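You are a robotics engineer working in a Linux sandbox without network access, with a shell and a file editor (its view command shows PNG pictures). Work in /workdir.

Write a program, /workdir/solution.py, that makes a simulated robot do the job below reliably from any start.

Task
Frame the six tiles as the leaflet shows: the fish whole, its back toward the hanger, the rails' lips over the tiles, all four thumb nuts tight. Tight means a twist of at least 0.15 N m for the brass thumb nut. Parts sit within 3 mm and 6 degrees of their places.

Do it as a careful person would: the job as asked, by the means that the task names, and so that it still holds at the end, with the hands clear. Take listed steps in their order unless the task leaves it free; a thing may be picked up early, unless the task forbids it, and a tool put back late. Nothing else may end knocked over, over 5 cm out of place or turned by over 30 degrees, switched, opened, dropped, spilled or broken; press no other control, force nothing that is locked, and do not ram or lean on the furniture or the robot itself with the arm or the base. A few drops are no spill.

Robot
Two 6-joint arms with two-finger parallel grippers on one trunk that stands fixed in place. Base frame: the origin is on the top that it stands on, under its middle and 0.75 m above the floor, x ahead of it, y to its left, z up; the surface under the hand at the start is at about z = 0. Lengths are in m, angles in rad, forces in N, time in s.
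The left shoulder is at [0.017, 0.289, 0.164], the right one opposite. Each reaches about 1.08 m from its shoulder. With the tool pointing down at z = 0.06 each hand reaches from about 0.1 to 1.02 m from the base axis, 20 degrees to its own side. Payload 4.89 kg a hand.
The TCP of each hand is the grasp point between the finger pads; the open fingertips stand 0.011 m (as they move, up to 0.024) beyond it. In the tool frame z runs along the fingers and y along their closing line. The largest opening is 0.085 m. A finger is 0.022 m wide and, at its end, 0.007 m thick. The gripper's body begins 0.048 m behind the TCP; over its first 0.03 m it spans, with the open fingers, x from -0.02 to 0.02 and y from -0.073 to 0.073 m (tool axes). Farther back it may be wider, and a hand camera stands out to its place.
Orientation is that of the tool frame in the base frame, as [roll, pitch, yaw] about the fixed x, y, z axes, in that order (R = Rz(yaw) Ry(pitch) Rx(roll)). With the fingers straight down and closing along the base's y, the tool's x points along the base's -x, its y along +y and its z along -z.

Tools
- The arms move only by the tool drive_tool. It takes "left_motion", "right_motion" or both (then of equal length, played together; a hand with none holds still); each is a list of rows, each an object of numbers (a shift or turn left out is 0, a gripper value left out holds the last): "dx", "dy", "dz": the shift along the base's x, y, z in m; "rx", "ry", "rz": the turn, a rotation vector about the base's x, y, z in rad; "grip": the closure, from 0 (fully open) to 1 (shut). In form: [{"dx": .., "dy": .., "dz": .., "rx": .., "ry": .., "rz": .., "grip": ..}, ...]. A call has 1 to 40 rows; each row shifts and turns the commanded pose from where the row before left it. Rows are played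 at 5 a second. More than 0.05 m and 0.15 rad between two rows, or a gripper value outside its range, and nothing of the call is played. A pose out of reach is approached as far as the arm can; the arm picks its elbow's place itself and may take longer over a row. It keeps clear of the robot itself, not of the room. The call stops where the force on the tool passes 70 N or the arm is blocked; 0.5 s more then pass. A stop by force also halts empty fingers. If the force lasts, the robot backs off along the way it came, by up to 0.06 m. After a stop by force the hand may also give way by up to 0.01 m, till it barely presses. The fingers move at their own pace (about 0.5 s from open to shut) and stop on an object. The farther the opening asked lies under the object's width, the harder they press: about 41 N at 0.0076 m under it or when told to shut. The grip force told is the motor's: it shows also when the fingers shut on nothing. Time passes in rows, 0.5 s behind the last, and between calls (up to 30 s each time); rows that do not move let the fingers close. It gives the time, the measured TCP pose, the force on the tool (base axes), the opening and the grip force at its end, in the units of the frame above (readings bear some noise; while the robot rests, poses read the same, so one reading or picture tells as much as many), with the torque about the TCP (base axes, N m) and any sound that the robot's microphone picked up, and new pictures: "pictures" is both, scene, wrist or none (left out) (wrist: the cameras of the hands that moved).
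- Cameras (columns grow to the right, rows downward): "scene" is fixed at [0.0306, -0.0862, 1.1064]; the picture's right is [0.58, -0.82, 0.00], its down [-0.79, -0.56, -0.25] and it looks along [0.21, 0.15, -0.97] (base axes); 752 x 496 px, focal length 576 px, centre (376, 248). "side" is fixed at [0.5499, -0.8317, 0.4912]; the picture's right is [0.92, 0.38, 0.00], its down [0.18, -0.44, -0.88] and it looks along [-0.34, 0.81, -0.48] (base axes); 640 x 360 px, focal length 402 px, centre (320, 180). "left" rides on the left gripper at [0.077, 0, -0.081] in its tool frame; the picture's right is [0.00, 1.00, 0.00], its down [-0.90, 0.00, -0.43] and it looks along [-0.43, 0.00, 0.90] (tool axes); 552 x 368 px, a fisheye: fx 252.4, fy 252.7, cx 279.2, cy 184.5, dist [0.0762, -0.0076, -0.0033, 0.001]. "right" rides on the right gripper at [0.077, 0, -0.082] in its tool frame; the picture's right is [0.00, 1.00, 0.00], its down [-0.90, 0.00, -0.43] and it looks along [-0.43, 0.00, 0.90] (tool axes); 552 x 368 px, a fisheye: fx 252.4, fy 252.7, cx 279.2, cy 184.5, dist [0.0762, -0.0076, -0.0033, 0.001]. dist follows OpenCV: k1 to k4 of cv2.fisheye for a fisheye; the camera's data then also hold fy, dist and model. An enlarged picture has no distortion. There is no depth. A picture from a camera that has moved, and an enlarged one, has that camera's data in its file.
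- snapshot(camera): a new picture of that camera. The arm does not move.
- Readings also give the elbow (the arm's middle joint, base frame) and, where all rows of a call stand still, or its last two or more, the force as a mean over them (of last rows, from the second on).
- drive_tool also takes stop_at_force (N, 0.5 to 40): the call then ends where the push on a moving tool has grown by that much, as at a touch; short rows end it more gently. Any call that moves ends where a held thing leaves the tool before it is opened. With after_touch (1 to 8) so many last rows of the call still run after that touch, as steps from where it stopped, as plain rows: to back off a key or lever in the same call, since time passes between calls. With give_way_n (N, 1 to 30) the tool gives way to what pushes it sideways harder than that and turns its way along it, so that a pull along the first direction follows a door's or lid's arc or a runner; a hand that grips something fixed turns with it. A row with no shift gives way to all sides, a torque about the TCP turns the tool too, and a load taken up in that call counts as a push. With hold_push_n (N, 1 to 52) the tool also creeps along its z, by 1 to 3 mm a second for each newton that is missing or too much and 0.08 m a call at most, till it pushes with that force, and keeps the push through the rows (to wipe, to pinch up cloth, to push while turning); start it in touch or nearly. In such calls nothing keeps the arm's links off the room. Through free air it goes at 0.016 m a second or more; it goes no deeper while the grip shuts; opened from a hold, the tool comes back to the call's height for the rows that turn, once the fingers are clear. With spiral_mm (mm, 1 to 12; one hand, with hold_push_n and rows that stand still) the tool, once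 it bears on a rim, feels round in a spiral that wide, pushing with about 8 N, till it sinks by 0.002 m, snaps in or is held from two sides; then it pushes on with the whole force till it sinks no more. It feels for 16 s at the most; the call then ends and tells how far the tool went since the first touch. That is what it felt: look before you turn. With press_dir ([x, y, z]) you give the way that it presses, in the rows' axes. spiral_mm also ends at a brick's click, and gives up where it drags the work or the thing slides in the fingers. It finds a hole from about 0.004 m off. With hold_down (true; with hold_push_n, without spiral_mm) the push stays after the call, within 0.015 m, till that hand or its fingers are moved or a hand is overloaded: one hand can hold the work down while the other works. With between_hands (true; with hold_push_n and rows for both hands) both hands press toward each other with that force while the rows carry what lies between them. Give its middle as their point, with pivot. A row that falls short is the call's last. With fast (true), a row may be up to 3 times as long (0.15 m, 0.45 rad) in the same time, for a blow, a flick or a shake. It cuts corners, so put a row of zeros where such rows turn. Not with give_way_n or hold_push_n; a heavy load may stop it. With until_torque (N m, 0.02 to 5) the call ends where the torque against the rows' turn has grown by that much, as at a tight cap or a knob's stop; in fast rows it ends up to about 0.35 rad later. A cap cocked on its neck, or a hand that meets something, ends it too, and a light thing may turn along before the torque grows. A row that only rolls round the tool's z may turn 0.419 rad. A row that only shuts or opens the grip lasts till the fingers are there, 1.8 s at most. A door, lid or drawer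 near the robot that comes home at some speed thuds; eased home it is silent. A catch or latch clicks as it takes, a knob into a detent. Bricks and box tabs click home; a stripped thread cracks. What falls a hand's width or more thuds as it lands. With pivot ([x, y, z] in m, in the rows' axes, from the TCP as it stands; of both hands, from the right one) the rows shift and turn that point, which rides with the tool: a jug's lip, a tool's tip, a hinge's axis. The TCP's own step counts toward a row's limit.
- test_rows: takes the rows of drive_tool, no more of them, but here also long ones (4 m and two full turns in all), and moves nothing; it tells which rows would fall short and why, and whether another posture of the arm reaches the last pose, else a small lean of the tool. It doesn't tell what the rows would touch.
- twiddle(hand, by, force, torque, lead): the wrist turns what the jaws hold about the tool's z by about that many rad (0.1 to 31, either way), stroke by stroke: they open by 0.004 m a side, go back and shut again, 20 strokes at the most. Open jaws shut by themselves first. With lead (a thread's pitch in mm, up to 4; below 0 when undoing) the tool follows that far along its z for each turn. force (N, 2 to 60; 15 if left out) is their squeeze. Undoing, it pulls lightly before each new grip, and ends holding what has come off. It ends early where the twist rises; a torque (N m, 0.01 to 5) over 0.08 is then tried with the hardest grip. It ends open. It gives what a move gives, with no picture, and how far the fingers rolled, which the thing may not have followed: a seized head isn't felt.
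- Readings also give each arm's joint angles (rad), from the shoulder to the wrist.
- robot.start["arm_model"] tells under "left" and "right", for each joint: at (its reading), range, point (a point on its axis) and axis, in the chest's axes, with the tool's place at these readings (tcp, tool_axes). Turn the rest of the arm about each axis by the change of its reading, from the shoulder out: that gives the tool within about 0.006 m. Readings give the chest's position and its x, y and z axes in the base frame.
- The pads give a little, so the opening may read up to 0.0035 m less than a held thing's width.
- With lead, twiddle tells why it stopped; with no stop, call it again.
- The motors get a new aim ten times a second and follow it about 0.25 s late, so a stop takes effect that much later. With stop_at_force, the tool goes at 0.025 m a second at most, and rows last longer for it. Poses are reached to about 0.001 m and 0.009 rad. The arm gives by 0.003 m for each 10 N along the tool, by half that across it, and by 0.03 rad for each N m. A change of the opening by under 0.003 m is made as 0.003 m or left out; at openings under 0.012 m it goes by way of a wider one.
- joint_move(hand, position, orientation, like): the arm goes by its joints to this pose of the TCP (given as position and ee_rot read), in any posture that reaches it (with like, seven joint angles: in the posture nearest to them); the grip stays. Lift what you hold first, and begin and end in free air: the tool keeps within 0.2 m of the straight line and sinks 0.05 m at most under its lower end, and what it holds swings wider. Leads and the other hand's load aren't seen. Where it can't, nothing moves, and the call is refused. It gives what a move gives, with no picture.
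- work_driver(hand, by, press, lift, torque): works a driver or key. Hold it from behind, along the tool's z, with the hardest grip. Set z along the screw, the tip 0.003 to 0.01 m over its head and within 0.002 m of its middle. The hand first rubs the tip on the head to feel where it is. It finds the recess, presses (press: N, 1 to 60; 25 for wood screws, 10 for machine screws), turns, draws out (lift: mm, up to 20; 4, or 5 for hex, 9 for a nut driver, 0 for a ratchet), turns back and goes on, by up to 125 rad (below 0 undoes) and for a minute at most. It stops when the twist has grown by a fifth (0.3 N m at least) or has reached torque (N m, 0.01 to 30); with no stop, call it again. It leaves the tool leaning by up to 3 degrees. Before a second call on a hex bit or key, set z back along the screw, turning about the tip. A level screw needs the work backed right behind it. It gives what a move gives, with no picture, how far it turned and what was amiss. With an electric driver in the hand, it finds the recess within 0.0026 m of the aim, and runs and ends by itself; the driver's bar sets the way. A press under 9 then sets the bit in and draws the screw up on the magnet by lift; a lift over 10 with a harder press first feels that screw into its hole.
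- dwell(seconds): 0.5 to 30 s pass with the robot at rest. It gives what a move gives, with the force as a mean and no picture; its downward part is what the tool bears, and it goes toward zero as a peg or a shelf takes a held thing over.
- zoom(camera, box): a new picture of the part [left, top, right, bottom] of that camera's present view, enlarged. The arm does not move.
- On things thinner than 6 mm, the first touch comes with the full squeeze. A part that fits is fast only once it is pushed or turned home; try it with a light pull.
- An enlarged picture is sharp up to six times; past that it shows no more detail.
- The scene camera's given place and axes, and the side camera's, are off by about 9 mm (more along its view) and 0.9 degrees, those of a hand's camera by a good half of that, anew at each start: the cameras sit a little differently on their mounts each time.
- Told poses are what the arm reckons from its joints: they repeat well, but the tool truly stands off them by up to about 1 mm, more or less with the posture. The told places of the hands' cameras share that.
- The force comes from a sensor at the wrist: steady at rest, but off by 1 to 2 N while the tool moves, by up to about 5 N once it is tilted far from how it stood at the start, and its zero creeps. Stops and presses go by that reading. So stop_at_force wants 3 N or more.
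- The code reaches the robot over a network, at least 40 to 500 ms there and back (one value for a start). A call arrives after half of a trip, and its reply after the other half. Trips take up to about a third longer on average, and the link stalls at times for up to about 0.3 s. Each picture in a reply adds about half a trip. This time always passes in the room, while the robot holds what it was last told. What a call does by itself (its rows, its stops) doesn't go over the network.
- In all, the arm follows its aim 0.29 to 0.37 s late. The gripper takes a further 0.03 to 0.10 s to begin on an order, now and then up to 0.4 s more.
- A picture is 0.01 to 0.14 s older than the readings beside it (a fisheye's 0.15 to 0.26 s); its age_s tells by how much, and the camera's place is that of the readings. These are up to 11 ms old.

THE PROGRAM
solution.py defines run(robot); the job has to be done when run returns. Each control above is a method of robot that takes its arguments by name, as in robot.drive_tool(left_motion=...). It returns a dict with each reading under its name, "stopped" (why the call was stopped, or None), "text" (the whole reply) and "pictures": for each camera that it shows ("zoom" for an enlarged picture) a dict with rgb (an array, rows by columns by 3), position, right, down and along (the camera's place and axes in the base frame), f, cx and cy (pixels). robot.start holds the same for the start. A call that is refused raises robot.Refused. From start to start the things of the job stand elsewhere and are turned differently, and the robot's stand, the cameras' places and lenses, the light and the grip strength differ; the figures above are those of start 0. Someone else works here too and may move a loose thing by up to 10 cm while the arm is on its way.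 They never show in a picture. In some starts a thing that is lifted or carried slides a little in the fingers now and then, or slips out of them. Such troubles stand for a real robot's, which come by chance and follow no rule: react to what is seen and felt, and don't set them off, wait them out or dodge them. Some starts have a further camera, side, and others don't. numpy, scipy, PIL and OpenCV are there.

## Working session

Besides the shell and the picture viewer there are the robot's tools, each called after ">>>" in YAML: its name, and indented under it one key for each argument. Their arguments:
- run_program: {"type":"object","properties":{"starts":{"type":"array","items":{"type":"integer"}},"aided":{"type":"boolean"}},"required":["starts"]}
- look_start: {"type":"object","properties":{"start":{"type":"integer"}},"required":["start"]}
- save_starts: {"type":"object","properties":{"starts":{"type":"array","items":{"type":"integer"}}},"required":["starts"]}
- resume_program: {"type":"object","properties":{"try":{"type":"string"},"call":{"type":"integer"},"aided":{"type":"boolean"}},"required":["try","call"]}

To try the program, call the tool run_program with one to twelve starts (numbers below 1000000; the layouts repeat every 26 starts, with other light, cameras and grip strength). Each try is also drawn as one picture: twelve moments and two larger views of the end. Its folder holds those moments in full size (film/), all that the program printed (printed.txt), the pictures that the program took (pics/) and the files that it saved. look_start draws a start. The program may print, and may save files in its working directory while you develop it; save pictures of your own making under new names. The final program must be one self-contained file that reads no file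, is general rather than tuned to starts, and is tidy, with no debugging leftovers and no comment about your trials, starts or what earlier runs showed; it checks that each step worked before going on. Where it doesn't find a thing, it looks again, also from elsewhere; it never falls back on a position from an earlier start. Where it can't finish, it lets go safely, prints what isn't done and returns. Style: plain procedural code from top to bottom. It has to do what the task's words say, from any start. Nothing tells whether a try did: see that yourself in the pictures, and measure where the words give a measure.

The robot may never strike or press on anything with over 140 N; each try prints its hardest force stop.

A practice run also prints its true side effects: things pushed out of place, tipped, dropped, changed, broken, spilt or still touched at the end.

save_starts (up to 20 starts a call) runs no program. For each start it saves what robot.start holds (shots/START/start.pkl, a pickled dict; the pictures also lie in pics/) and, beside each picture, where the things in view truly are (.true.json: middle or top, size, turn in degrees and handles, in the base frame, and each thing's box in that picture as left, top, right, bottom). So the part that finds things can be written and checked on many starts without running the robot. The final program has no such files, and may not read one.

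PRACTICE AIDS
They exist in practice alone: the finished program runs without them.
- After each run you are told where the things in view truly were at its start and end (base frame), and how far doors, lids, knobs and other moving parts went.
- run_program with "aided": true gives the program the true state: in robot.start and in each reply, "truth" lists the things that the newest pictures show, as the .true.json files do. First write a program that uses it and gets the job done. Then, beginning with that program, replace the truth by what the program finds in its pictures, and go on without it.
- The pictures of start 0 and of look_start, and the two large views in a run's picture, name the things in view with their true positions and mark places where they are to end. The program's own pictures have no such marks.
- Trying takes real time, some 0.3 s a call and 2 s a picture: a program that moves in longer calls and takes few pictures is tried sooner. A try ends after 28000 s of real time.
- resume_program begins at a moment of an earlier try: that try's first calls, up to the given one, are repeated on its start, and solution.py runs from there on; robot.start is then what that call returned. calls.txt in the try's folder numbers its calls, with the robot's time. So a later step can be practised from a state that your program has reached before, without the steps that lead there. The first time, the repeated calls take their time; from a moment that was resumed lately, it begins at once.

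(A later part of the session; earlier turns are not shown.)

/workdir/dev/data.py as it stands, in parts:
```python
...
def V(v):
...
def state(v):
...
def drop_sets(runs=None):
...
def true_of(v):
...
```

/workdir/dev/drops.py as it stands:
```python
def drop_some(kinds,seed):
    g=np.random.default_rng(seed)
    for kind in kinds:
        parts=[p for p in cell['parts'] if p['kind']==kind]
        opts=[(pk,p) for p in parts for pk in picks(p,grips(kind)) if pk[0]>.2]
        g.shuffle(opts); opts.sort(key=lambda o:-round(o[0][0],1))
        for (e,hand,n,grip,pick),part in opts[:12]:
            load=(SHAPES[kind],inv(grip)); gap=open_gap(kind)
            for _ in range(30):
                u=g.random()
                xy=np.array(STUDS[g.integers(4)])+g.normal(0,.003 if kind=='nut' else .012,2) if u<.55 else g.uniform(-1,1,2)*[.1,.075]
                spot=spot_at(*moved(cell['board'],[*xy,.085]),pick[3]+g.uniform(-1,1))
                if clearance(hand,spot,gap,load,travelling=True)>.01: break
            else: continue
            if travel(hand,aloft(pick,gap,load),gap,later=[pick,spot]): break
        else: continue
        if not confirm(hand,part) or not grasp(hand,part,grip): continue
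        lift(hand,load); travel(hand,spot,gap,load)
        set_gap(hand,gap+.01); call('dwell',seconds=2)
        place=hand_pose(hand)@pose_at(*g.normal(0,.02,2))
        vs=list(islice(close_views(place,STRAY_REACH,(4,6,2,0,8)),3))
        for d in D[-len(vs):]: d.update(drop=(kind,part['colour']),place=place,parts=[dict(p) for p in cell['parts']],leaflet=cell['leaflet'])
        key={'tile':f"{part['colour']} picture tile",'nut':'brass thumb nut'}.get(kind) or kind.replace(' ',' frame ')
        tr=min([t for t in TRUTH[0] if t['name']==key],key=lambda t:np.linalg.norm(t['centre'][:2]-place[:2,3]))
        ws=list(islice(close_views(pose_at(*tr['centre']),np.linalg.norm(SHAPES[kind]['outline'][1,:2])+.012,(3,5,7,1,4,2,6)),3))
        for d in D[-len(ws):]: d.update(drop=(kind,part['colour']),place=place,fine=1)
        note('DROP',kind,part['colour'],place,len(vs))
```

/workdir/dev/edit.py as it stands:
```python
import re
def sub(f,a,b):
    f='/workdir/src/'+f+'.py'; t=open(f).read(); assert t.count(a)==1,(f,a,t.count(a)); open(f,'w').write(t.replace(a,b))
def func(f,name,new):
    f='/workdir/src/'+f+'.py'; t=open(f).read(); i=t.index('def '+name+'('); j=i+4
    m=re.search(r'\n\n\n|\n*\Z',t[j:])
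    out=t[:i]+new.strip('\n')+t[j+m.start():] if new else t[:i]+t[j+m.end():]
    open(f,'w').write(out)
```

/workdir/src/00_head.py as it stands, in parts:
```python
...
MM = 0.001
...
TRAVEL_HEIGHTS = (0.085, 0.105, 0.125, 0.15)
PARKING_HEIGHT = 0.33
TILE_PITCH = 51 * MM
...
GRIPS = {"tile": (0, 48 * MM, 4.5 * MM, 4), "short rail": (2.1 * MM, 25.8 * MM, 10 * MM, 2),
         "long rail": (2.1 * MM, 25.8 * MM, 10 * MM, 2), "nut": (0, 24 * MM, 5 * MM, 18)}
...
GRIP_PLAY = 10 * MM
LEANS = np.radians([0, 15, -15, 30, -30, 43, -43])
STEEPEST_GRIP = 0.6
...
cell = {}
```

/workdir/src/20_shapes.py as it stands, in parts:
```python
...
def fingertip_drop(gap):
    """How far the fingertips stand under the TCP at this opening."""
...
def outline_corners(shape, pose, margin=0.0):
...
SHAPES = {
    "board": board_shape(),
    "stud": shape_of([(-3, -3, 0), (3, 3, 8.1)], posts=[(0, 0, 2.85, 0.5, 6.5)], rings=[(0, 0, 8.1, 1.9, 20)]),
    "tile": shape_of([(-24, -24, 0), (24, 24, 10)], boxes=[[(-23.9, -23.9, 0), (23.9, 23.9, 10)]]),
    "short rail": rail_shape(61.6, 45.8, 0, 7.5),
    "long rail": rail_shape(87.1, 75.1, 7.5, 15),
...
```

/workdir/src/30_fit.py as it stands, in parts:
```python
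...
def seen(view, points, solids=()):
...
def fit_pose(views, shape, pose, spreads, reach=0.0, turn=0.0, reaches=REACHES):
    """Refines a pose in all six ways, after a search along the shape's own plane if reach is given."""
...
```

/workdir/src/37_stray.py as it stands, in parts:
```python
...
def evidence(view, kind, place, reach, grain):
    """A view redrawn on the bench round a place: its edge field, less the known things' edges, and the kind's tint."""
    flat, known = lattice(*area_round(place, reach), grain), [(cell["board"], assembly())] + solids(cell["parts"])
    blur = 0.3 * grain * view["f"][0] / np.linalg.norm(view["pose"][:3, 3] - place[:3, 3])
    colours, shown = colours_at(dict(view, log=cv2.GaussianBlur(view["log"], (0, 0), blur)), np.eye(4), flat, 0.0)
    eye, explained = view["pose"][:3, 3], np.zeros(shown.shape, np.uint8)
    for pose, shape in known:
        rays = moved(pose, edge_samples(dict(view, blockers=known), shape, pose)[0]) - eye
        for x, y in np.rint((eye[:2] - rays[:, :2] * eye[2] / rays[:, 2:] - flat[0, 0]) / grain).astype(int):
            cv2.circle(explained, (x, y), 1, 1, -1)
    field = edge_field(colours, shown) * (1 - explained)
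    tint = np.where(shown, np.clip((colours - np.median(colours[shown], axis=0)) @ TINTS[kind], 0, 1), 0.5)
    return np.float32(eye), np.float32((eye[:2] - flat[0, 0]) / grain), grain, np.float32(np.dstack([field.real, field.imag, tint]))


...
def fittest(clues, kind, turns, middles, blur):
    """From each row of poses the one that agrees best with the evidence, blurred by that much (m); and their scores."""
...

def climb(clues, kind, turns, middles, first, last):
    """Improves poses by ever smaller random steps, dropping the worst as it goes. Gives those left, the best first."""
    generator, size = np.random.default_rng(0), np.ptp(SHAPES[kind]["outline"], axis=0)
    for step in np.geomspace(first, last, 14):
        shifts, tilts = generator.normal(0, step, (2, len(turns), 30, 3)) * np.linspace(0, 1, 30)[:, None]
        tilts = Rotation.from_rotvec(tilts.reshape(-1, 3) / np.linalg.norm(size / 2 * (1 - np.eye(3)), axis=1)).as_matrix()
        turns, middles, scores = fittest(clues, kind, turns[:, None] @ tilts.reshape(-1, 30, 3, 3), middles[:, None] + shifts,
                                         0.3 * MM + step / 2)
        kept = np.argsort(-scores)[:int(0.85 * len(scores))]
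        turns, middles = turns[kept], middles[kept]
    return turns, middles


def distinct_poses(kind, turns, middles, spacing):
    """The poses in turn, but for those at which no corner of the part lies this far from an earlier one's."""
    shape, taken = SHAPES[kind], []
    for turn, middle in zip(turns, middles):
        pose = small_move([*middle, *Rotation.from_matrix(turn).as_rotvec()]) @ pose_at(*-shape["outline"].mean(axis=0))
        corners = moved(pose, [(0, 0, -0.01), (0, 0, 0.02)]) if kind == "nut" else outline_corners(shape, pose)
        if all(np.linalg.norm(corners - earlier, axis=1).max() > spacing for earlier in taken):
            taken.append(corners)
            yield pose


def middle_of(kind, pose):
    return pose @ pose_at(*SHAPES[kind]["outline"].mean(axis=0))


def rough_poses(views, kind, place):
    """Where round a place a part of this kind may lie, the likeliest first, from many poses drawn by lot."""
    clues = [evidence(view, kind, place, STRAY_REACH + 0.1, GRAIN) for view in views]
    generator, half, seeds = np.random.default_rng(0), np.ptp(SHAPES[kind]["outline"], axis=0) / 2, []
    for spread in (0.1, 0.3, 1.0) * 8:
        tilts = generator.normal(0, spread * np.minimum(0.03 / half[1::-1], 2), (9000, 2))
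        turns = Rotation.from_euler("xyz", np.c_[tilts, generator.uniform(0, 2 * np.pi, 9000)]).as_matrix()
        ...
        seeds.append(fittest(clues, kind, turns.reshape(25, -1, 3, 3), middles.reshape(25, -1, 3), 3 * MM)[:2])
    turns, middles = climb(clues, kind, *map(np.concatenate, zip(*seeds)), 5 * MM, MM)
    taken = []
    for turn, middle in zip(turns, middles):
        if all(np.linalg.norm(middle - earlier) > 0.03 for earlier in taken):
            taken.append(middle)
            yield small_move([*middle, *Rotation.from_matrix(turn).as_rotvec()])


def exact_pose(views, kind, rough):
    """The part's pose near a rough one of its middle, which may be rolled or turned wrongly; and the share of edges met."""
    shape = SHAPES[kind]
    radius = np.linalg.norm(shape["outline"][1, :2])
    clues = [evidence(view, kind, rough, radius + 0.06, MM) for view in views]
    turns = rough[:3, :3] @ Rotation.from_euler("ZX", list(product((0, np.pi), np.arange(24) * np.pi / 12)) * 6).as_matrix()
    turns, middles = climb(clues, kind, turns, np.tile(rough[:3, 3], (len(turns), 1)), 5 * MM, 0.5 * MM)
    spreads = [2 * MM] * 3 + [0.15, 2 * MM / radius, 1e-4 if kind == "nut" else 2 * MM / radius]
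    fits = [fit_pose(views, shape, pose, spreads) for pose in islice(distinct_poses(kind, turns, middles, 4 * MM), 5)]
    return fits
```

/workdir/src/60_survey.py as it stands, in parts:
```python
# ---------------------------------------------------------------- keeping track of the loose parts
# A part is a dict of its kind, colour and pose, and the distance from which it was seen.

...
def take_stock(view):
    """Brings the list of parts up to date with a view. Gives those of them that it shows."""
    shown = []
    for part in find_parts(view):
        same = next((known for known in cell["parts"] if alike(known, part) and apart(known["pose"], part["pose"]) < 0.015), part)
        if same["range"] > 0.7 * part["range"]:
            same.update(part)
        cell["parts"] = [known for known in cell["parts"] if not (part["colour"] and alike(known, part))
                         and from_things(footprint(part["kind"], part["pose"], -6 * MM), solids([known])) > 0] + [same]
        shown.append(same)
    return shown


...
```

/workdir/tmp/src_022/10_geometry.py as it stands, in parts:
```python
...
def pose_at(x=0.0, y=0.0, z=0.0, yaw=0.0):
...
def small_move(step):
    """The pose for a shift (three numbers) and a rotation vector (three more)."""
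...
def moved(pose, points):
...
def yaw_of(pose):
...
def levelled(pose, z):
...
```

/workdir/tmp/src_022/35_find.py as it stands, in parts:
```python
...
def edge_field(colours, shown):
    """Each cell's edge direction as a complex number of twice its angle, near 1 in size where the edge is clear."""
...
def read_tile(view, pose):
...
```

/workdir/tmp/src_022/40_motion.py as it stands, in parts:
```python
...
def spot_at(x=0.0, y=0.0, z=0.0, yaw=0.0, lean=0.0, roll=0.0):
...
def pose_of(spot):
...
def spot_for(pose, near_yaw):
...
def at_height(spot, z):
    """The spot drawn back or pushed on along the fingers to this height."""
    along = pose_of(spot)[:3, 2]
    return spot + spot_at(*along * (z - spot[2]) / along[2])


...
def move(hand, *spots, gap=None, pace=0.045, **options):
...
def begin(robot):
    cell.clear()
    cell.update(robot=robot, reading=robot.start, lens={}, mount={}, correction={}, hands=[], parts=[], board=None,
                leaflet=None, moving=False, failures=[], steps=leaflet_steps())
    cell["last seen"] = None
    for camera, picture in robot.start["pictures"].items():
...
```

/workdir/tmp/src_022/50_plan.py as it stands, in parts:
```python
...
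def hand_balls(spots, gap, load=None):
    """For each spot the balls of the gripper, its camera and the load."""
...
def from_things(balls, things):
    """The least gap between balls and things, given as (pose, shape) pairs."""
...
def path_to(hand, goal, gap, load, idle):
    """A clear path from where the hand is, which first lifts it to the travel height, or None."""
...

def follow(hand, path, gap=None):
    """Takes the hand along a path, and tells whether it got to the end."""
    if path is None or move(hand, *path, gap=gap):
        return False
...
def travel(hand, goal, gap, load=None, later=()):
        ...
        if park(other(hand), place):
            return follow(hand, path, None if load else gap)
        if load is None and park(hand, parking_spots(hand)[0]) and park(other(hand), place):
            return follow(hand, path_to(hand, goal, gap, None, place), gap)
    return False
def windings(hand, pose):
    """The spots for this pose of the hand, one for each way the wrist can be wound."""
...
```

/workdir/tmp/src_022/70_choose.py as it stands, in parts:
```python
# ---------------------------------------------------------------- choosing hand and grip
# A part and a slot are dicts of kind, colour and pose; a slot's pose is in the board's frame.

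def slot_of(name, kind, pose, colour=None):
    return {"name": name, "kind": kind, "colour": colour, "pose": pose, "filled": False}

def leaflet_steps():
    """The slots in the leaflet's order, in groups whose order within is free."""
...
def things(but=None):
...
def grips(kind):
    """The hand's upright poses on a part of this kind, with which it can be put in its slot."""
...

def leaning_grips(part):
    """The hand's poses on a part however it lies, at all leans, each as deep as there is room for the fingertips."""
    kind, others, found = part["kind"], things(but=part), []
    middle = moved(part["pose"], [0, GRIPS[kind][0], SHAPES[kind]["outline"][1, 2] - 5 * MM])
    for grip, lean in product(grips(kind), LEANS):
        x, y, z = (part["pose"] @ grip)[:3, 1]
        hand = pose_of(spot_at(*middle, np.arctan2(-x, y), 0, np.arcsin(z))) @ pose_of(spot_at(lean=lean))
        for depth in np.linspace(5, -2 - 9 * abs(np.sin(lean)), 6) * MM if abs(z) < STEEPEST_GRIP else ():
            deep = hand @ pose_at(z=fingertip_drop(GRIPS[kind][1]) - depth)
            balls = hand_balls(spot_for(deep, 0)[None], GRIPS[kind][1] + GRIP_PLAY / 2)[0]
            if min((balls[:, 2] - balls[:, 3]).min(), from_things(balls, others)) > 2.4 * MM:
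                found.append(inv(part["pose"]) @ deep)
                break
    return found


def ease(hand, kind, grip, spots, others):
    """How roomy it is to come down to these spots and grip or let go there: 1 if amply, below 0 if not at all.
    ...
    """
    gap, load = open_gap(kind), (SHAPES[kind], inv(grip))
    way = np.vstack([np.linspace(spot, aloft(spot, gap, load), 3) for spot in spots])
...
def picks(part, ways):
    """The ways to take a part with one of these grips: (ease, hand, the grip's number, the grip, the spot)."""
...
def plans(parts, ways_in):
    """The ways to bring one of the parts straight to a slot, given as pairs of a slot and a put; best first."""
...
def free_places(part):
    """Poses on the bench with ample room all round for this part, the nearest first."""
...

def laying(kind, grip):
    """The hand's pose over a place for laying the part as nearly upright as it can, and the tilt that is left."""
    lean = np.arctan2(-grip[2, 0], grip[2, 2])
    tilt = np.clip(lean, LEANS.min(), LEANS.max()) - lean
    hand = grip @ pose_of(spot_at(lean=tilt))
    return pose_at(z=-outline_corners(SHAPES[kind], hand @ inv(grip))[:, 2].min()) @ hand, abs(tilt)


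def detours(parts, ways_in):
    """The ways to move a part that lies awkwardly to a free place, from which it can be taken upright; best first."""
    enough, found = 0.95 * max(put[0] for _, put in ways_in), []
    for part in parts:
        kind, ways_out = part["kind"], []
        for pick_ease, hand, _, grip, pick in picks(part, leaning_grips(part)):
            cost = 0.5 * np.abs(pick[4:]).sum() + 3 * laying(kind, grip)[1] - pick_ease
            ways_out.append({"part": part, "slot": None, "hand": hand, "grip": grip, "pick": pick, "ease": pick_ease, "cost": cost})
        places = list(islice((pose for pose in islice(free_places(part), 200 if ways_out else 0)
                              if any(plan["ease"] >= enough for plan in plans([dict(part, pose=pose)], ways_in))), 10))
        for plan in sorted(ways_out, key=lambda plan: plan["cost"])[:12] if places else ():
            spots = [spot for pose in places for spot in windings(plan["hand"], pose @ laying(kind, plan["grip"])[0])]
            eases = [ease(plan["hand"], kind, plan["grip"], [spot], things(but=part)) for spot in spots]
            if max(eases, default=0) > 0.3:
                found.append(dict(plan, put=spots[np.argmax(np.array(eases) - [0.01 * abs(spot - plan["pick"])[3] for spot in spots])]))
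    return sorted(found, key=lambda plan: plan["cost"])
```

```bash
cd /workdir; python3 - <<'E'
exec(open('/workdir/dev/edit.py').read())
# ---- stray finder
sub('37_stray','field = edge_field(colours, shown) * (1 - explained)','field = edge_field(colours, shown) * (1 - 0.5 * explained)')
sub('37_stray','less the known things\' edges,','weakened at known things\' edges,')
sub('37_stray','int(0.85 * len(scores))','int(0.9 * len(scores))')
func('37_stray','climb','''
def climb(clues, kind, turns, middles, first, last):
    """Improves poses by ever smaller random steps, dropping the worst as it goes. Gives the middles' poses, best first."""
    generator, size = np.random.default_rng(0), np.ptp(SHAPES[kind]["outline"], axis=0)
    for step in np.geomspace(first, last, 14):
        shifts, tilts = generator.normal(0, step, (2, len(turns), 30, 3)) * np.linspace(0, 1, 30)[:, None]
        tilts = Rotation.from_rotvec(tilts.reshape(-1, 3) / np.linalg.norm(size / 2 * (1 - np.eye(3)), axis=1)).as_matrix()
        turns, middles, scores = fittest(clues, kind, turns[:, None] @ tilts.reshape(-1, 30, 3, 3), middles[:, None] + shifts,
                                         0.3 * MM + step / 2)
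        kept = np.argsort(-scores)[:int(0.9 * len(scores))]
        turns, middles = turns[kept], middles[kept]
    return [small_move([*middle, *turn]) for middle, turn in zip(middles, Rotation.from_matrix(turns).as_rotvec())]
''')
func('37_stray','distinct_poses','''
def distinct(poses, points, spacing):
    """The poses in turn, but for those that put all of the points within spacing of where an earlier one does."""
    taken = []
    for pose in poses:
        if all(np.linalg.norm(moved(pose, points) - earlier, axis=1).max() > spacing for earlier in taken):
            taken.append(moved(pose, points))
            yield pose
''')
func('37_stray','middle_of','''
def middle_of(kind):
    return pose_at(*SHAPES[kind]["outline"].mean(axis=0))


def known_already(point):
    return from_things(np.r_[point, 0.0], things()) < -3 * MM
''')
sub('37_stray','''    turns, middles = climb(clues, kind, *map(np.concatenate, zip(*seeds)), 5 * MM, MM)
    taken = []
    for turn, middle in zip(turns, middles):
        if all(np.linalg.norm(middle - earlier) > 0.03 for earlier in taken):
            taken.append(middle)
            yield small_move([*middle, *Rotation.from_matrix(turn).as_rotvec()])''','''    poses = climb(clues, kind, *map(np.concatenate, zip(*seeds)), 5 * MM, MM)
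    return distinct((pose for pose in poses if not known_already(pose[:3, 3])), [(0, 0, 0)], 0.025)''')
sub('37_stray','"""Where round a place a part of this kind may lie,','"""Where round a place the middle of a part of this kind may lie,')
func('37_stray','exact_pose','''
def exact_pose(views, kind, rough):
    """A part's pose near a rough one of its middle, which may be rolled or turned wrongly; and the share of edges met."""
    shape, generator = SHAPES[kind], np.random.default_rng(0)
    radius = np.linalg.norm(shape["outline"][1, :2])
    clues = [evidence(view, kind, rough, radius + 0.06, MM) for view in views]
    turns = rough[:3, :3] @ Rotation.from_euler("ZX", list(product((0, np.pi), np.arange(24) * np.pi / 12)) * 12).as_matrix()
    poses = climb(clues, kind, turns, rough[:3, 3] + generator.normal(0, 4 * MM, (len(turns), 3)), 5 * MM, 0.5 * MM)
    marks = [(0, 0, -0.015), (0, 0, 0.015)] if kind == "nut" else outline_corners(shape, inv(middle_of(kind)))
    spreads = [2 * MM] * 3 + [0.15, 2 * MM / radius, 1e-4 if kind == "nut" else 2 * MM / radius]
    return max((fit_pose(views, shape, pose @ inv(middle_of(kind)), spreads) for pose in islice(distinct(poses, marks, 4 * MM), 6)),
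               key=lambda fit: fit[1])


def way_up(views, pose, colour):
    """A tile's pose turned to where its face is: the side that shows its piece of the picture, else the less seen one.

    Gives None if it shows another tile's.
    """
    sides = [pose, pose @ small_move([0, 0, 10 * MM, np.pi, 0, 0])]
    facing = [[side[:3, 2] @ (view["pose"][:3, 3] - side[:3, 3]) for view in views] for side in sides]
    reads = [read_tile(view, side) for side, fronts in zip(sides, facing) for view, front in zip(views, fronts) if front > 0.03]
    match, shown, turned = max(reads, key=lambda read: read[0], default=(0.0, None, pose))
    if match > 0.55:
        return turned if shown == colour else None
    return sides[np.argmin(np.max(facing, axis=1))]
''')
# ---- motion
sub('40_motion','''    """The spot drawn back or pushed on along the fingers to this height."""
    along = pose_of(spot)[:3, 2]
    return spot + spot_at(*along * (z - spot[2]) / along[2])''','''    """The spot drawn back or pushed on to this height: along the fingers, or more steeply if they lie very flat."""
    along = pose_of(spot)[:3, 2]
    return spot + spot_at(*along[:2] / max(along[2], 0.7), 1) * (z - spot[2])''')
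sub('40_motion','''leaflet=None, moving=False, failures=[], steps=leaflet_steps())
    cell["last seen"] = None''','''leaflet=None, moving=False, failures=[], steps=leaflet_steps(), mislaid=None, mishap=False)''')
sub('50_plan','''def follow(hand, path, gap=None):
    """Takes the hand along a path, and tells whether it got to the end."""
    if path is None or move(hand, *path, gap=gap):''','''def follow(hand, path, **options):
    """Takes the hand along a path, and tells whether it got to the end."""
    if path is None or move(hand, *path, **options):''')
sub('50_plan','return follow(hand, path, None if load else gap)','return follow(hand, path, pace=CARRYING_PACE) if load else follow(hand, path, gap=gap)')
sub('50_plan','return follow(hand, path_to(hand, goal, gap, None, place), gap)','return follow(hand, path_to(hand, goal, gap, None, place), gap=gap)')
sub('00_head','PARKING_HEIGHT =','CARRYING_PACE = 0.03\nPARKING_HEIGHT =')
# ---- survey
sub('60_survey','# A part is a dict of its kind, colour and pose, and the distance from which it was seen.','''# A part is a dict of its kind, colour and pose, the distance from which it was seen, and whether it is sure
# to lie the right way up.''')
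sub('60_survey','''        if same["range"] > 0.7 * part["range"]:
            same.update(part)
''','''        if same["range"] > 0.7 * part["range"]:
            same.update(part)
        same.setdefault("sure", not cell["mishap"])
''')
sub('60_survey','''    """Brings the list of parts up to date with a view. Gives those of them that it shows."""
    shown = []
''','''    """Brings the list of parts up to date with a view."""
''')
sub('60_survey','''        shown.append(same)
    return shown
''','')
# ---- choose
sub('70_choose','"pose": pose, "filled": False}','"pose": pose, "filled": False, "done": False, "idle": False}')
sub('70_choose',"# A part and a slot are dicts of kind, colour and pose; a slot's pose is in the board's frame.","""# A slot is a dict of name, kind, colour and pose, the last in the board's frame. It is filled once its part lies there,
# done once that is trued up or tight, and idle if a nut was turned on its stud without taking the thread.""")
func('70_choose','open_gap','''
def grip_width(kind, grip):
    """The width between the fingers: the part's thickness if they close on its top and bottom."""
    return SHAPES[kind]["outline"][1, 2] if abs(grip[2, 1]) > 0.7 else GRIPS[kind][1]


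def open_gap(kind, grip):
    return grip_width(kind, grip) + GRIP_PLAY
''')
func('70_choose','leaning_grips','''
def leaning_grips(part):
    """The hand's poses on a part however it lies, at all leans, each with the pads' lower corners as deep as they go."""
    kind, pose, others, found = part["kind"], part["pose"], things(but=part), []
    closings = [grip[:3, 1] for grip in grips(kind)] + [(0, 0, 1), (0, 0, -1)]
    for (x, y, z), lean in product(closings @ pose[:3, :3].T, LEANS):
        hand = pose_of(spot_at(*(pose @ middle_of(kind))[:3, 3], np.arctan2(-x, y), 0, np.arcsin(np.clip(z, -1, 1))))
        width = grip_width(kind, inv(pose) @ hand)
        tip = pose_of(spot_at(lean=lean)) @ pose_at(-7 * MM * np.clip(2 * lean, -1, 1), 0, fingertip_drop(width))
        for rise in np.arange(-5, 3.1, 1) * MM if abs(z) < STEEPEST_GRIP else ():
            deep = hand @ pose_at(z=rise) @ tip
            balls = hand_balls(spot_for(deep, 0)[None], width + GRIP_PLAY / 2)[0]
            if min((balls[:, 2] - balls[:, 3]).min(), from_things(balls, others)) > 2 * MM:
                found.append(inv(pose) @ deep)
                break
    return found
''')
sub('70_choose','gap, load = open_gap(kind), (SHAPES[kind], inv(grip))','gap, load = open_gap(kind, grip), (SHAPES[kind], inv(grip))')
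func('70_choose','laying','''
def laying(kind, grip):
    """The hand's pose over a place for laying a part down as nearly upright as it can without letting it fall far.

    Also gives a cost for the tilt that is left, the fall and the hand's own tilt.
    """
    spots = np.array([spot_at(lean=lean, roll=roll) for lean, roll in LAYING_TILTS])
    ups = Rotation.from_euler("ZYX", spots[:, 3:]).as_matrix()[:, 2]
    corners, balls = outline_corners(SHAPES[kind], inv(grip)), hand_balls(spots, open_gap(kind, grip))
    heights = np.maximum(-(ups @ corners.T).min(axis=1), (1.4 * balls[..., 3] - balls[..., 2]).max(axis=1))
    costs = np.arccos(np.clip(ups @ grip[2, :3], -1, 1)) + 25 * (heights + ups @ corners.mean(axis=0))
    costs += 0.15 * np.abs(spots[:, 4:]).sum(axis=1)
    hand = pose_at(z=heights[costs.argmin()]) @ pose_of(spots[costs.argmin()])
    return inv(levelled(hand @ inv(grip), 0)) @ hand, costs.min()
''')
func('70_choose','detours','''
def detours(parts, ways_in):
    """The ways to move a part that lies awkwardly to a free place, from which it can be taken upright; best first."""
    enough, found = 0.95 * max(put[0] for _, put in ways_in), []
    for part in parts:
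        kind, ways_out = part["kind"], []
        for pick_ease, hand, _, grip, pick in picks(part, leaning_grips(part)):
            over, cost = laying(kind, grip)
            ways_out.append({"part": part, "slot": None, "hand": hand, "grip": grip, "pick": pick, "over": over,
                             "ease": pick_ease, "cost": 3 * cost + 0.5 * np.abs(pick[4:]).sum() - 1.5 * pick_ease})
        places = list(islice((pose for pose in islice(free_places(part), 200 if ways_out else 0)
                              if any(plan["ease"] >= enough for plan in plans([dict(part, pose=pose)], ways_in))), 16))
        for plan in sorted(ways_out, key=lambda plan: plan["cost"])[:12] if places else ():
            spots = [spot for pose in places for spot in windings(plan["hand"], pose @ plan["over"])]
            eases = [ease(plan["hand"], kind, plan["grip"], [spot], things(but=part)) for spot in spots]
            if max(eases, default=0) > 0.3:
                found.append(dict(plan, put=spots[np.argmax(np.array(eases) - [0.01 * abs(spot - plan["pick"])[3] for spot in spots])]))
    return sorted(found, key=lambda plan: plan["cost"])
''')
sub('00_head','LEANS = np.radians([0, 15, -15, 30, -30, 43, -43])','LEANS = np.radians([0, 15, -15, 30, -30, 50, -45])\nLAYING_TILTS = np.radians(list(product(range(-45, 56, 5), range(-70, 71, 5))))')
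E
cat > tmp/s1.py <<'E'
exec(open('/workdir/dev/data.py').read())
S=drop_sets(sys.argv[1:] or ['026']); ims=[]; out=[]
for i,(run,vs) in enumerate(S):
    t=true_of(vs[-1]); state(vs[0]); cell['parts']=vs[0]['parts']; kind,col=vs[0]['drop']; views=[V(v) for v in vs]; place=vs[0]['place']
    t0=time.time(); mid=SHAPES[kind]['outline'].mean(0)
    P=list(islice(rough_poses(views[:3],kind,place),3))
    d=[int(np.linalg.norm(p[:3,3]-t['centre'])*1000) for p in P]; t1=time.time()
    p,s=exact_pose(views[3:] or views,kind,P[np.argmin(d)])
    if kind=='tile': p=way_up(views,p,col)
    wrong=[round(exact_pose(views[:3],kind,q)[1],2) for q,e in zip(P,d) if e>20]
    print(i,kind,t['tilt'],t['yaw'],'%.0fs %.0fs'%(t1-t0,time.time()-t1),d,(round(float(s),2),int(np.linalg.norm(moved(p,mid)-t['centre'])*1000),int(np.degrees(np.arccos(p[2,2]))),int(np.degrees(yaw_of(p)))),wrong,flush=True)
    out.append((run,kind,col,p,vs[0]['parts'],vs[0]['board'],vs[0]['filled'],vs[0]['leaflet']))
pickle.dump(out,open('/workdir/tmp/strays_%s.pkl'%sys.argv[1],'wb'))
E
(OMP_NUM_THREADS=1 python3 tmp/s1.py 026 > tmp/o1 2>&1 &  OMP_NUM_THREADS=1 python3 tmp/s1.py 024 025 > tmp/o2 2>&1; wait); cat tmp/o1 tmp/o2
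```

```text
0 nut 180 -47.0 5s 2s [1] (0.72, 1, 179, -90) []
1 short rail 0 57.0 6s 3s [7] (0.76, 0, 0, 56) []
2 nut 180 46.0 5s 2s [1] (0.7, 1, 179, 39) []
3 long rail 96 -136.0 7s 3s [3] (0.7, 3, 96, 44) []
4 nut 180 46.0 5s 4s [2, 72] (0.72, 1, 179, 139) [0.79]
5 short rail 69 87.0 6s 8s [3, 123, 28] (0.63, 0, 69, 86) [0.72, 0.43]
6 long rail 15 161.0 7s 10s [83, 7, 22] (0.8, 0, 15, 160) [0.48, 0.45]
7 nut 0 -41.0 5s 2s [1] (0.72, 0, 0, -129) []
8 short rail 180 -179.0 6s 3s [4] (0.83, 0, 179, -178) []
9 long rail 69 -75.0 7s 7s [1, 31] (0.75, 1, 69, -75) [0.24]
10 long rail 3 52.0 8s 3s [2] (0.66, 0, 3, 51) []
0 nut 0 80.0 5s 2s [6] (0.69, 1, 2, -9) []
1 nut 90 98.0 5s 6s [2, 54, 107] (0.77, 0, 91, -80) [0.33, 0.75]
2 tile 62 0.0 3s 1s [1] (0.87, 0, 63, -1) []
3 nut 180 121.0 5s 2s [2] (0.55, 2, 3, 5) []
4 short rail 73 -74.0 6s 6s [10, 16, 24] (0.72, 1, 72, -74) [0.72]
5 tile 3 99.0 3s 1s [2] (0.76, 1, 3, 98) []
6 nut 180 177.0 5s 2s [2] (0.64, 3, 3, -153) []
7 long rail 96 43.0 7s 3s [5] (0.8, 5, 95, -137) []
8 short rail 14 94.0 6s 8s [7, 32, 46] (0.83, 0, 13, 94) [0.59, 0.39]
9 tile 41 0.0 3s 1s [2] (0.7, 0, 41, 0) []
10 long rail 22 34.0 7s 10s [4, 85, 24] (0.68, 0, 21, 33) [0.47, 0.35]
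11 tile 4 -95.0 3s 1s [2] (0.8, 1, 3, -95) []
12 nut 180 -103.0 5s 2s [1] (0.68, 3, 0, -164) []
13 short rail 31 32.0 6s 8s [0, 105, 91] (0.74, 0, 29, 32) [0.39, 0.39]
14 tile 16 -21.0 3s 2s [106, 1] (0.74, 0, 16, -20) [0.79]
15 nut 0 -37.0 5s 2s [1] (0.88, 1, 2, 46) []
16 long rail 69 -12.0 7s 3s [1] (0.79, 0, 70, -12) []
17 tile 0 23.0 3s 2s [87, 6] (0.68, 0, 2, 22) [0.75]
18 long rail 67 -13.0 6s 9s [27, 2, 32] (0.79, 1, 67, -12) [0.92, 0.4]
```

```bash
cd /workdir; ls; wc -l src/*.py; cat src/00_head.py src/10_geometry.py src/20_shapes.py
```

```text
__pycache__
dev
pics
runs
shots
solution.py
src
start0
tmp
  103 src/00_head.py
   40 src/10_geometry.py
   70 src/20_shapes.py
  214 src/30_fit.py
  194 src/35_find.py
  130 src/37_stray.py
  150 src/40_motion.py
  253 src/50_plan.py
  113 src/55_calibrate.py
   94 src/60_survey.py
  187 src/70_choose.py
  325 src/80_handle.py
   74 src/90_job.py
 1947 total
"""Frames six picture tiles on their backboard: tiles, short rails, long rails, then the thumb nuts."""

from functools import cache
from itertools import islice, product

import cv2
import numpy as np
from numpy.linalg import inv
from scipy import fft
from scipy.ndimage import gaussian_filter1d
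from scipy.optimize import least_squares
from scipy.spatial.distance import cdist
from scipy.spatial.transform import Rotation

MM = 0.001
HANDS = ("left", "right")
STUDS = [(x * 87.1 * MM, y * 61.6 * MM) for x, y in ((1, 1), (-1, -1), (1, -1), (-1, 1))]
BOARD_TOP = 14 * MM
FRAME_TOP = 29 * MM
PIXEL_CENTRE = 0.5
FISHEYE_RIM = 1.1
EDGE_NOISE = 0.5
REACHES = (1.5, 1.0, 0.6, 0.4)
WIDE_REACHES = (4.0, 2.5) + REACHES
SCENE_ERROR = 0.03
DRAWN_BACK = 0.38
FULL_GAP = 85.2 * MM
AIM_STEP = np.repeat([MM, np.radians(0.5)], 3)
SPOT_SCALE = np.repeat([1, 0.2], 3)
TOOL_TO_HAND = np.diag([-1.0, 1.0, -1.0])

ARM_BASE = {"left": np.array([0.06, 0.42]), "right": np.array([0.06, -0.42])}
INWARD = {"left": -1, "right": 1}
HAND_LENGTH = 0.242
WRIST_ASIDE = 0.134
WRIST_RANGE = 2.9
ARMS_APART = 0.025
AMPLE = 0.025
POLE = np.array([(0, 0, z, 0.053) for z in (0.0, 0.02, 0.04)] + [(0, 0, 0.075, 0.037)]
                + [(x, y, 0.0975, 0.015) for x in np.arange(-0.056, 0.065, 0.015) for y in (-0.015, 0, 0.015)]
                + [(0.015 - 0.24 * z, 0, z, 0.025) for z in np.arange(0.11, 0.8, 0.025)])
LEAFLET = (0.42, 0.145, 0.265)
WALL_BEHIND_LEAFLET = 0.19
OUTSKIRTS = [np.sort(np.array([(x, side * y, -1), (2, side * 2, z)]), axis=0)
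             for x, y, z in ((0.5, 0.42, 0.08), (-0.2, 0.59, 0.1), (0.2, 0.6, 0.28)) for side in (-1, 1)]
TRAVEL_HEIGHTS = (0.085, 0.105, 0.125, 0.15)
CARRYING_PACE = 0.03
PARKING_HEIGHT = 0.33
TILE_PITCH = 51 * MM
TILE_PLACES = {"pink": (0, 1), "blue": (-1, 1), "yellow": (1, 1), "purple": (0, -1), "green": (-1, -1), "orange": (1, -1)}

# For each kind: the grip's offset across the part, the width gripped, the fingertips' height and the hand's turns.
GRIPS = {"tile": (0, 48 * MM, 4.5 * MM, 4), "short rail": (2.1 * MM, 25.8 * MM, 10 * MM, 2),
         "long rail": (2.1 * MM, 25.8 * MM, 10 * MM, 2), "nut": (0, 24 * MM, 5 * MM, 18)}
HOVER = {"tile": 13 * MM, "short rail": 30 * MM, "long rail": 26 * MM, "nut": 23 * MM}
DITHERS = np.array([(0, 0), (1, 0), (-1, 0), (0, 1), (0, -1)]) * MM
RUBBING = [(r * np.cos(turn), r * np.sin(turn)) for r in (1.3 * MM, 2 * MM) for turn in np.arange(12) * np.pi / 6] + [(0, 0)]
SHUT_FINGERS = np.array([11, 9.8]) * MM
THREAD_PITCH = 1 * MM
LONGEST_RUN = 50
TIGHT = 0.17
AMPLY_TIGHT = 0.23
TIGHTENING_STEP = np.radians(4)
BOARD_SPREADS = [2 * MM, 2 * MM, MM, 0.003, 0.003, 0.02]
HANDIEST_PLACE = (0.3, 0)
TOW = 42 * MM
STAND_OFF = 9 * MM
OFF_THE_RIBS = 1.5 * MM
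RIB_PLAY = 0.8 * MM
GRIP_PLAY = 10 * MM
LEANS = np.radians([0, 15, -15, 30, -30, 50, -45])
LAYING_TILTS = np.radians(list(product(range(-45, 56, 5), range(-70, 71, 5))))
STEEPEST_GRIP = 0.6
STROKES = np.radians([140, 100, 70, 45])

# The leaflet's picture, in mm from its middle with the tiles pushed together, and its colours.
FISH_BACK = [(-62.7, 0), (-60, 5), (-56, 9.2), (-50, 13.5), (-43, 17), (-34, 20.2), (-24, 22.8), (-11, 23), (-2, 21.2),
             (15.2, 15.5), (32, 6.5), (41, 0)]
FISH_FINS = [[(-11.5, 23), (15.3, 39.2), (15.3, 10)], [(-7.3, -23), (10.7, -38.3), (12, -10)],
             [(35.5, 0), (64.5, 29.2), (57.3, 0), (64.5, -29.2)]]
FISH_SPOTS = [(-17.1, 11.8), (-3.2, 6.5), (10.8, 7.5), (27.5, 2.6), (-18.5, -5.7), (-6.1, -12.9), (7.6, -5.7), (20, -4.5)]
FISH_EYE = (-46, 6.3)
PAINTS = {"blue": (62, 108, 165), "pink": (212, 130, 152), "yellow": (205, 175, 52), "green": (78, 135, 66),
          "purple": (128, 90, 165), "orange": (212, 115, 46), "white": (220, 216, 198), "line": (55, 54, 50),
          "spot": (165, 110, 82)}
BENCH = np.array([(-0.07, -0.58), (0.62, 0.58)])
GRAIN = 2 * MM
STEEPEST_SLANT = np.radians(52)

# For each kind: how well its outline has to match, and how like it the thing has to look.
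CERTAINTY = {"tile": (0.55, 0.7), "long rail": (0.62, 0.35), "short rail": (0.62, 0.35), "nut": (0.7, 0.65)}
TINTS = {"tile": (0, 0, 0), "long rail": (-1, -2, 0), "short rail": (-1, -2, 0), "nut": (0, 4, -4)}
KIT = {"tile": 6, "long rail": 2, "short rail": 2, "nut": 4}

# Where the left hand stands to look over its half of the bench, as x, y and yaw; the right hand mirrors it.
LOOKOUTS = [(0.37, 0.11, 0), (0.38, 0.36, 0), (0.3, 0.38, np.pi), (0.13, 0.2, np.pi / 2), (0.19, 0.08, np.pi),
            (0.24, 0.24, 0), (0.45, 0.33, np.pi / 2), (0.22, 0.46, np.pi), (0.1, 0.14, -np.pi / 2)]
LOOKOUT_HEIGHT = 0.22
STRAY_REACH = 0.13
OUTLOOKS = np.float32([(np.sqrt(1 - z * z) * np.cos(2.4 * n), np.sqrt(1 - z * z) * np.sin(2.4 * n), z)
                       for n, z in enumerate(np.linspace(-0.99, 0.99, 100))])

cell = {}

# ---------------------------------------------------------------- poses

def pose_at(x=0.0, y=0.0, z=0.0, yaw=0.0):
    c, s = np.cos(yaw), np.sin(yaw)
    return np.array([[c, -s, 0, x], [s, c, 0, y], [0, 0, 1, z], [0, 0, 0, 1.0]])


def small_move(step):
    """The pose for a shift (three numbers) and a rotation vector (three more)."""
    pose = np.eye(4)
    pose[:3, :3] = cv2.Rodrigues(np.array(step[3:6], float))[0]
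    pose[:3, 3] = step[:3]
    return pose


def moved(pose, points):
    return np.asarray(points, float) @ pose[:3, :3].T + pose[:3, 3]


def yaw_of(pose):
    return float(np.arctan2(pose[1, 0], pose[0, 0]))


def wrapped(angle):
    return (angle + np.pi) % (2 * np.pi) - np.pi


def levelled(pose, z):
    return pose_at(pose[0, 3], pose[1, 3], z, yaw_of(pose))


def apart(a, b):
    return float(np.linalg.norm(a[:2, 3] - b[:2, 3]))


def from_box(points, box):
    """How far points lie outside a box, given by its low and high corner; below 0 inside it."""
    beyond = np.maximum(box[0] - points, points - box[1])
    return np.linalg.norm(np.maximum(beyond, 0), axis=-1) + np.minimum(beyond.max(axis=-1), 0)

# ---------------------------------------------------------------- shapes
# A shape has its origin under its middle. Lines, ribs and rings are its edges, boxes and posts hide what lies
# behind them, and its bulk is what the fingers keep off.

def shape_of(outline, boxes=(), posts=(), rings=(), lines=(), ribs=(), bulk=None):
    """A shape from measures in mm. The edges of its boxes count among its lines, but for the seams between them."""
    lines = [np.array(line, float) for line in lines]
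    for low, high in boxes:
        corners = [np.where(pick, high, low) for pick in np.ndindex(2, 2, 2)]
        edges = [np.array([corners[i], corners[i | bit]]) for i in range(8) for bit in (1, 2, 4) if not i & bit]
        lines += [edge for edge in edges if sum(from_box(edge.mean(axis=0), box) < 0.01 for box in boxes) == 1]
    return {"outline": np.array(outline) * MM, "boxes": [np.array(box) * MM for box in boxes],
            "posts": [np.array(post) * MM for post in posts], "lines": [line * MM for line in lines],
            "rings": [(*np.array(ring[:4]) * MM, ring[4]) for ring in rings],
            "ribs": [np.array(rib) * MM for rib in ribs], "bulk": np.array(bulk or [outline]) * MM}


def rail_shape(hole, lip, lap_bottom, lap_top):
    """A rail along x, its lip toward +y, with a half lap and a hole at either end."""
    end, body = hole + 10.8, hole - 11.4
    return shape_of([(-end, -11, 0), (end, 15, 15)],
                    boxes=[[(-body, -10.8, 0), (body, 10.8, 15)], [(-lip, 10.8, 11), (lip, 15, 15)],
                           [(body, -10.8, lap_bottom), (end, 10.8, lap_top)],
                           [(-end, -10.8, lap_bottom), (-body, 10.8, lap_top)]],
                    rings=[(side * hole, 0, z, 3.6, 24) for side in (-1, 1) for z in (lap_bottom, lap_top)])


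def board_shape():
    corners = [(97.8, 72.4, 14), (-97.8, 72.4, 14), (-97.8, -72.4, 14), (97.8, -72.4, 14)]
    studs = [(x / MM, y / MM) for x, y in STUDS]
    return shape_of([(-98, -72.5, 0), (98, 72.5, 37)],
                    lines=[(corners[i - 1], corners[i]) for i in range(4)],
                    ribs=[[(-70, 0, 16.2), (70, 0, 16.2)]] + [[(x, -45, 16.2), (x, 45, 16.2)] for x in (-25.5, 25.5)],
                    posts=[(x, y, 2.85, 14, 35.5) for x, y in studs],
                    rings=[(x, y, 37.1, 1.9, 10) for x, y in studs],
                    bulk=[[(-98, -72.5, 0), (98, 72.5, 14)], [(-15, 72.5, 0), (15, 94.5, 10)]]
                    + [[(x - 3, y - 3, 0), (x + 3, y + 3, 37)] for x, y in studs])


def fingertip_drop(gap):
    """How far the fingertips stand under the TCP at this opening."""
    return float(np.interp(gap / MM, [0, 24.5, 34.3, 48.5, 64.3, 85], [23.8, 23.6, 22.8, 21.1, 17.8, 11])) * MM


def gripper_shape(gap):
    """What of a gripper may hide things, in the hand's frame: z up, y along the closing line, the camera at -x."""
    half, tip = gap / MM / 2, -fingertip_drop(gap) / MM
    finger = [[(-11.7, half - 0.7, tip - 0.7), (11.7, half + 8.5, tip + 38)],
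              [(-10, half, tip + 12), (10, half + 17, tip + 38)],
              [(-20, 7, tip + 36), (20, half + 45, 60)]]
    other = [[(low[0], -high[1], low[2]), (high[0], -low[1], high[2])] for low, high in finger]
    return shape_of([(-20, -73, tip), (20, 73, 140)], boxes=finger + other + [[(-30, -45, 46), (30, 45, 140)]])


def outline_corners(shape, pose, margin=0.0):
    low, high = shape["outline"] + [[-margin, -margin, 0], [margin, margin, 0]]
    return moved(pose, [np.where(pick, high, low) for pick in np.ndindex(2, 2, 2)])


SHAPES = {
    "board": board_shape(),
    "stud": shape_of([(-3, -3, 0), (3, 3, 8.1)], posts=[(0, 0, 2.85, 0.5, 6.5)], rings=[(0, 0, 8.1, 1.9, 20)]),
    "tile": shape_of([(-24, -24, 0), (24, 24, 10)], boxes=[[(-23.9, -23.9, 0), (23.9, 23.9, 10)]]),
    "short rail": rail_shape(61.6, 45.8, 0, 7.5),
    "long rail": rail_shape(87.1, 75.1, 7.5, 15),
    "nut": shape_of([(-12, -12, 0), (12, 12, 14)], posts=[(0, 0, 11.9, 5.5, 13.5), (0, 0, 7.6, 0.5, 5.5)],
                    rings=[(0, 0, 14, 3.28, 28), (0, 0, 14, 11.3, 44), (0, 0, 5, 11.7, 44), (0, 0, 0, 7.6, 36),
                           (0, 0, 0, 3.28, 28)]),
}
```

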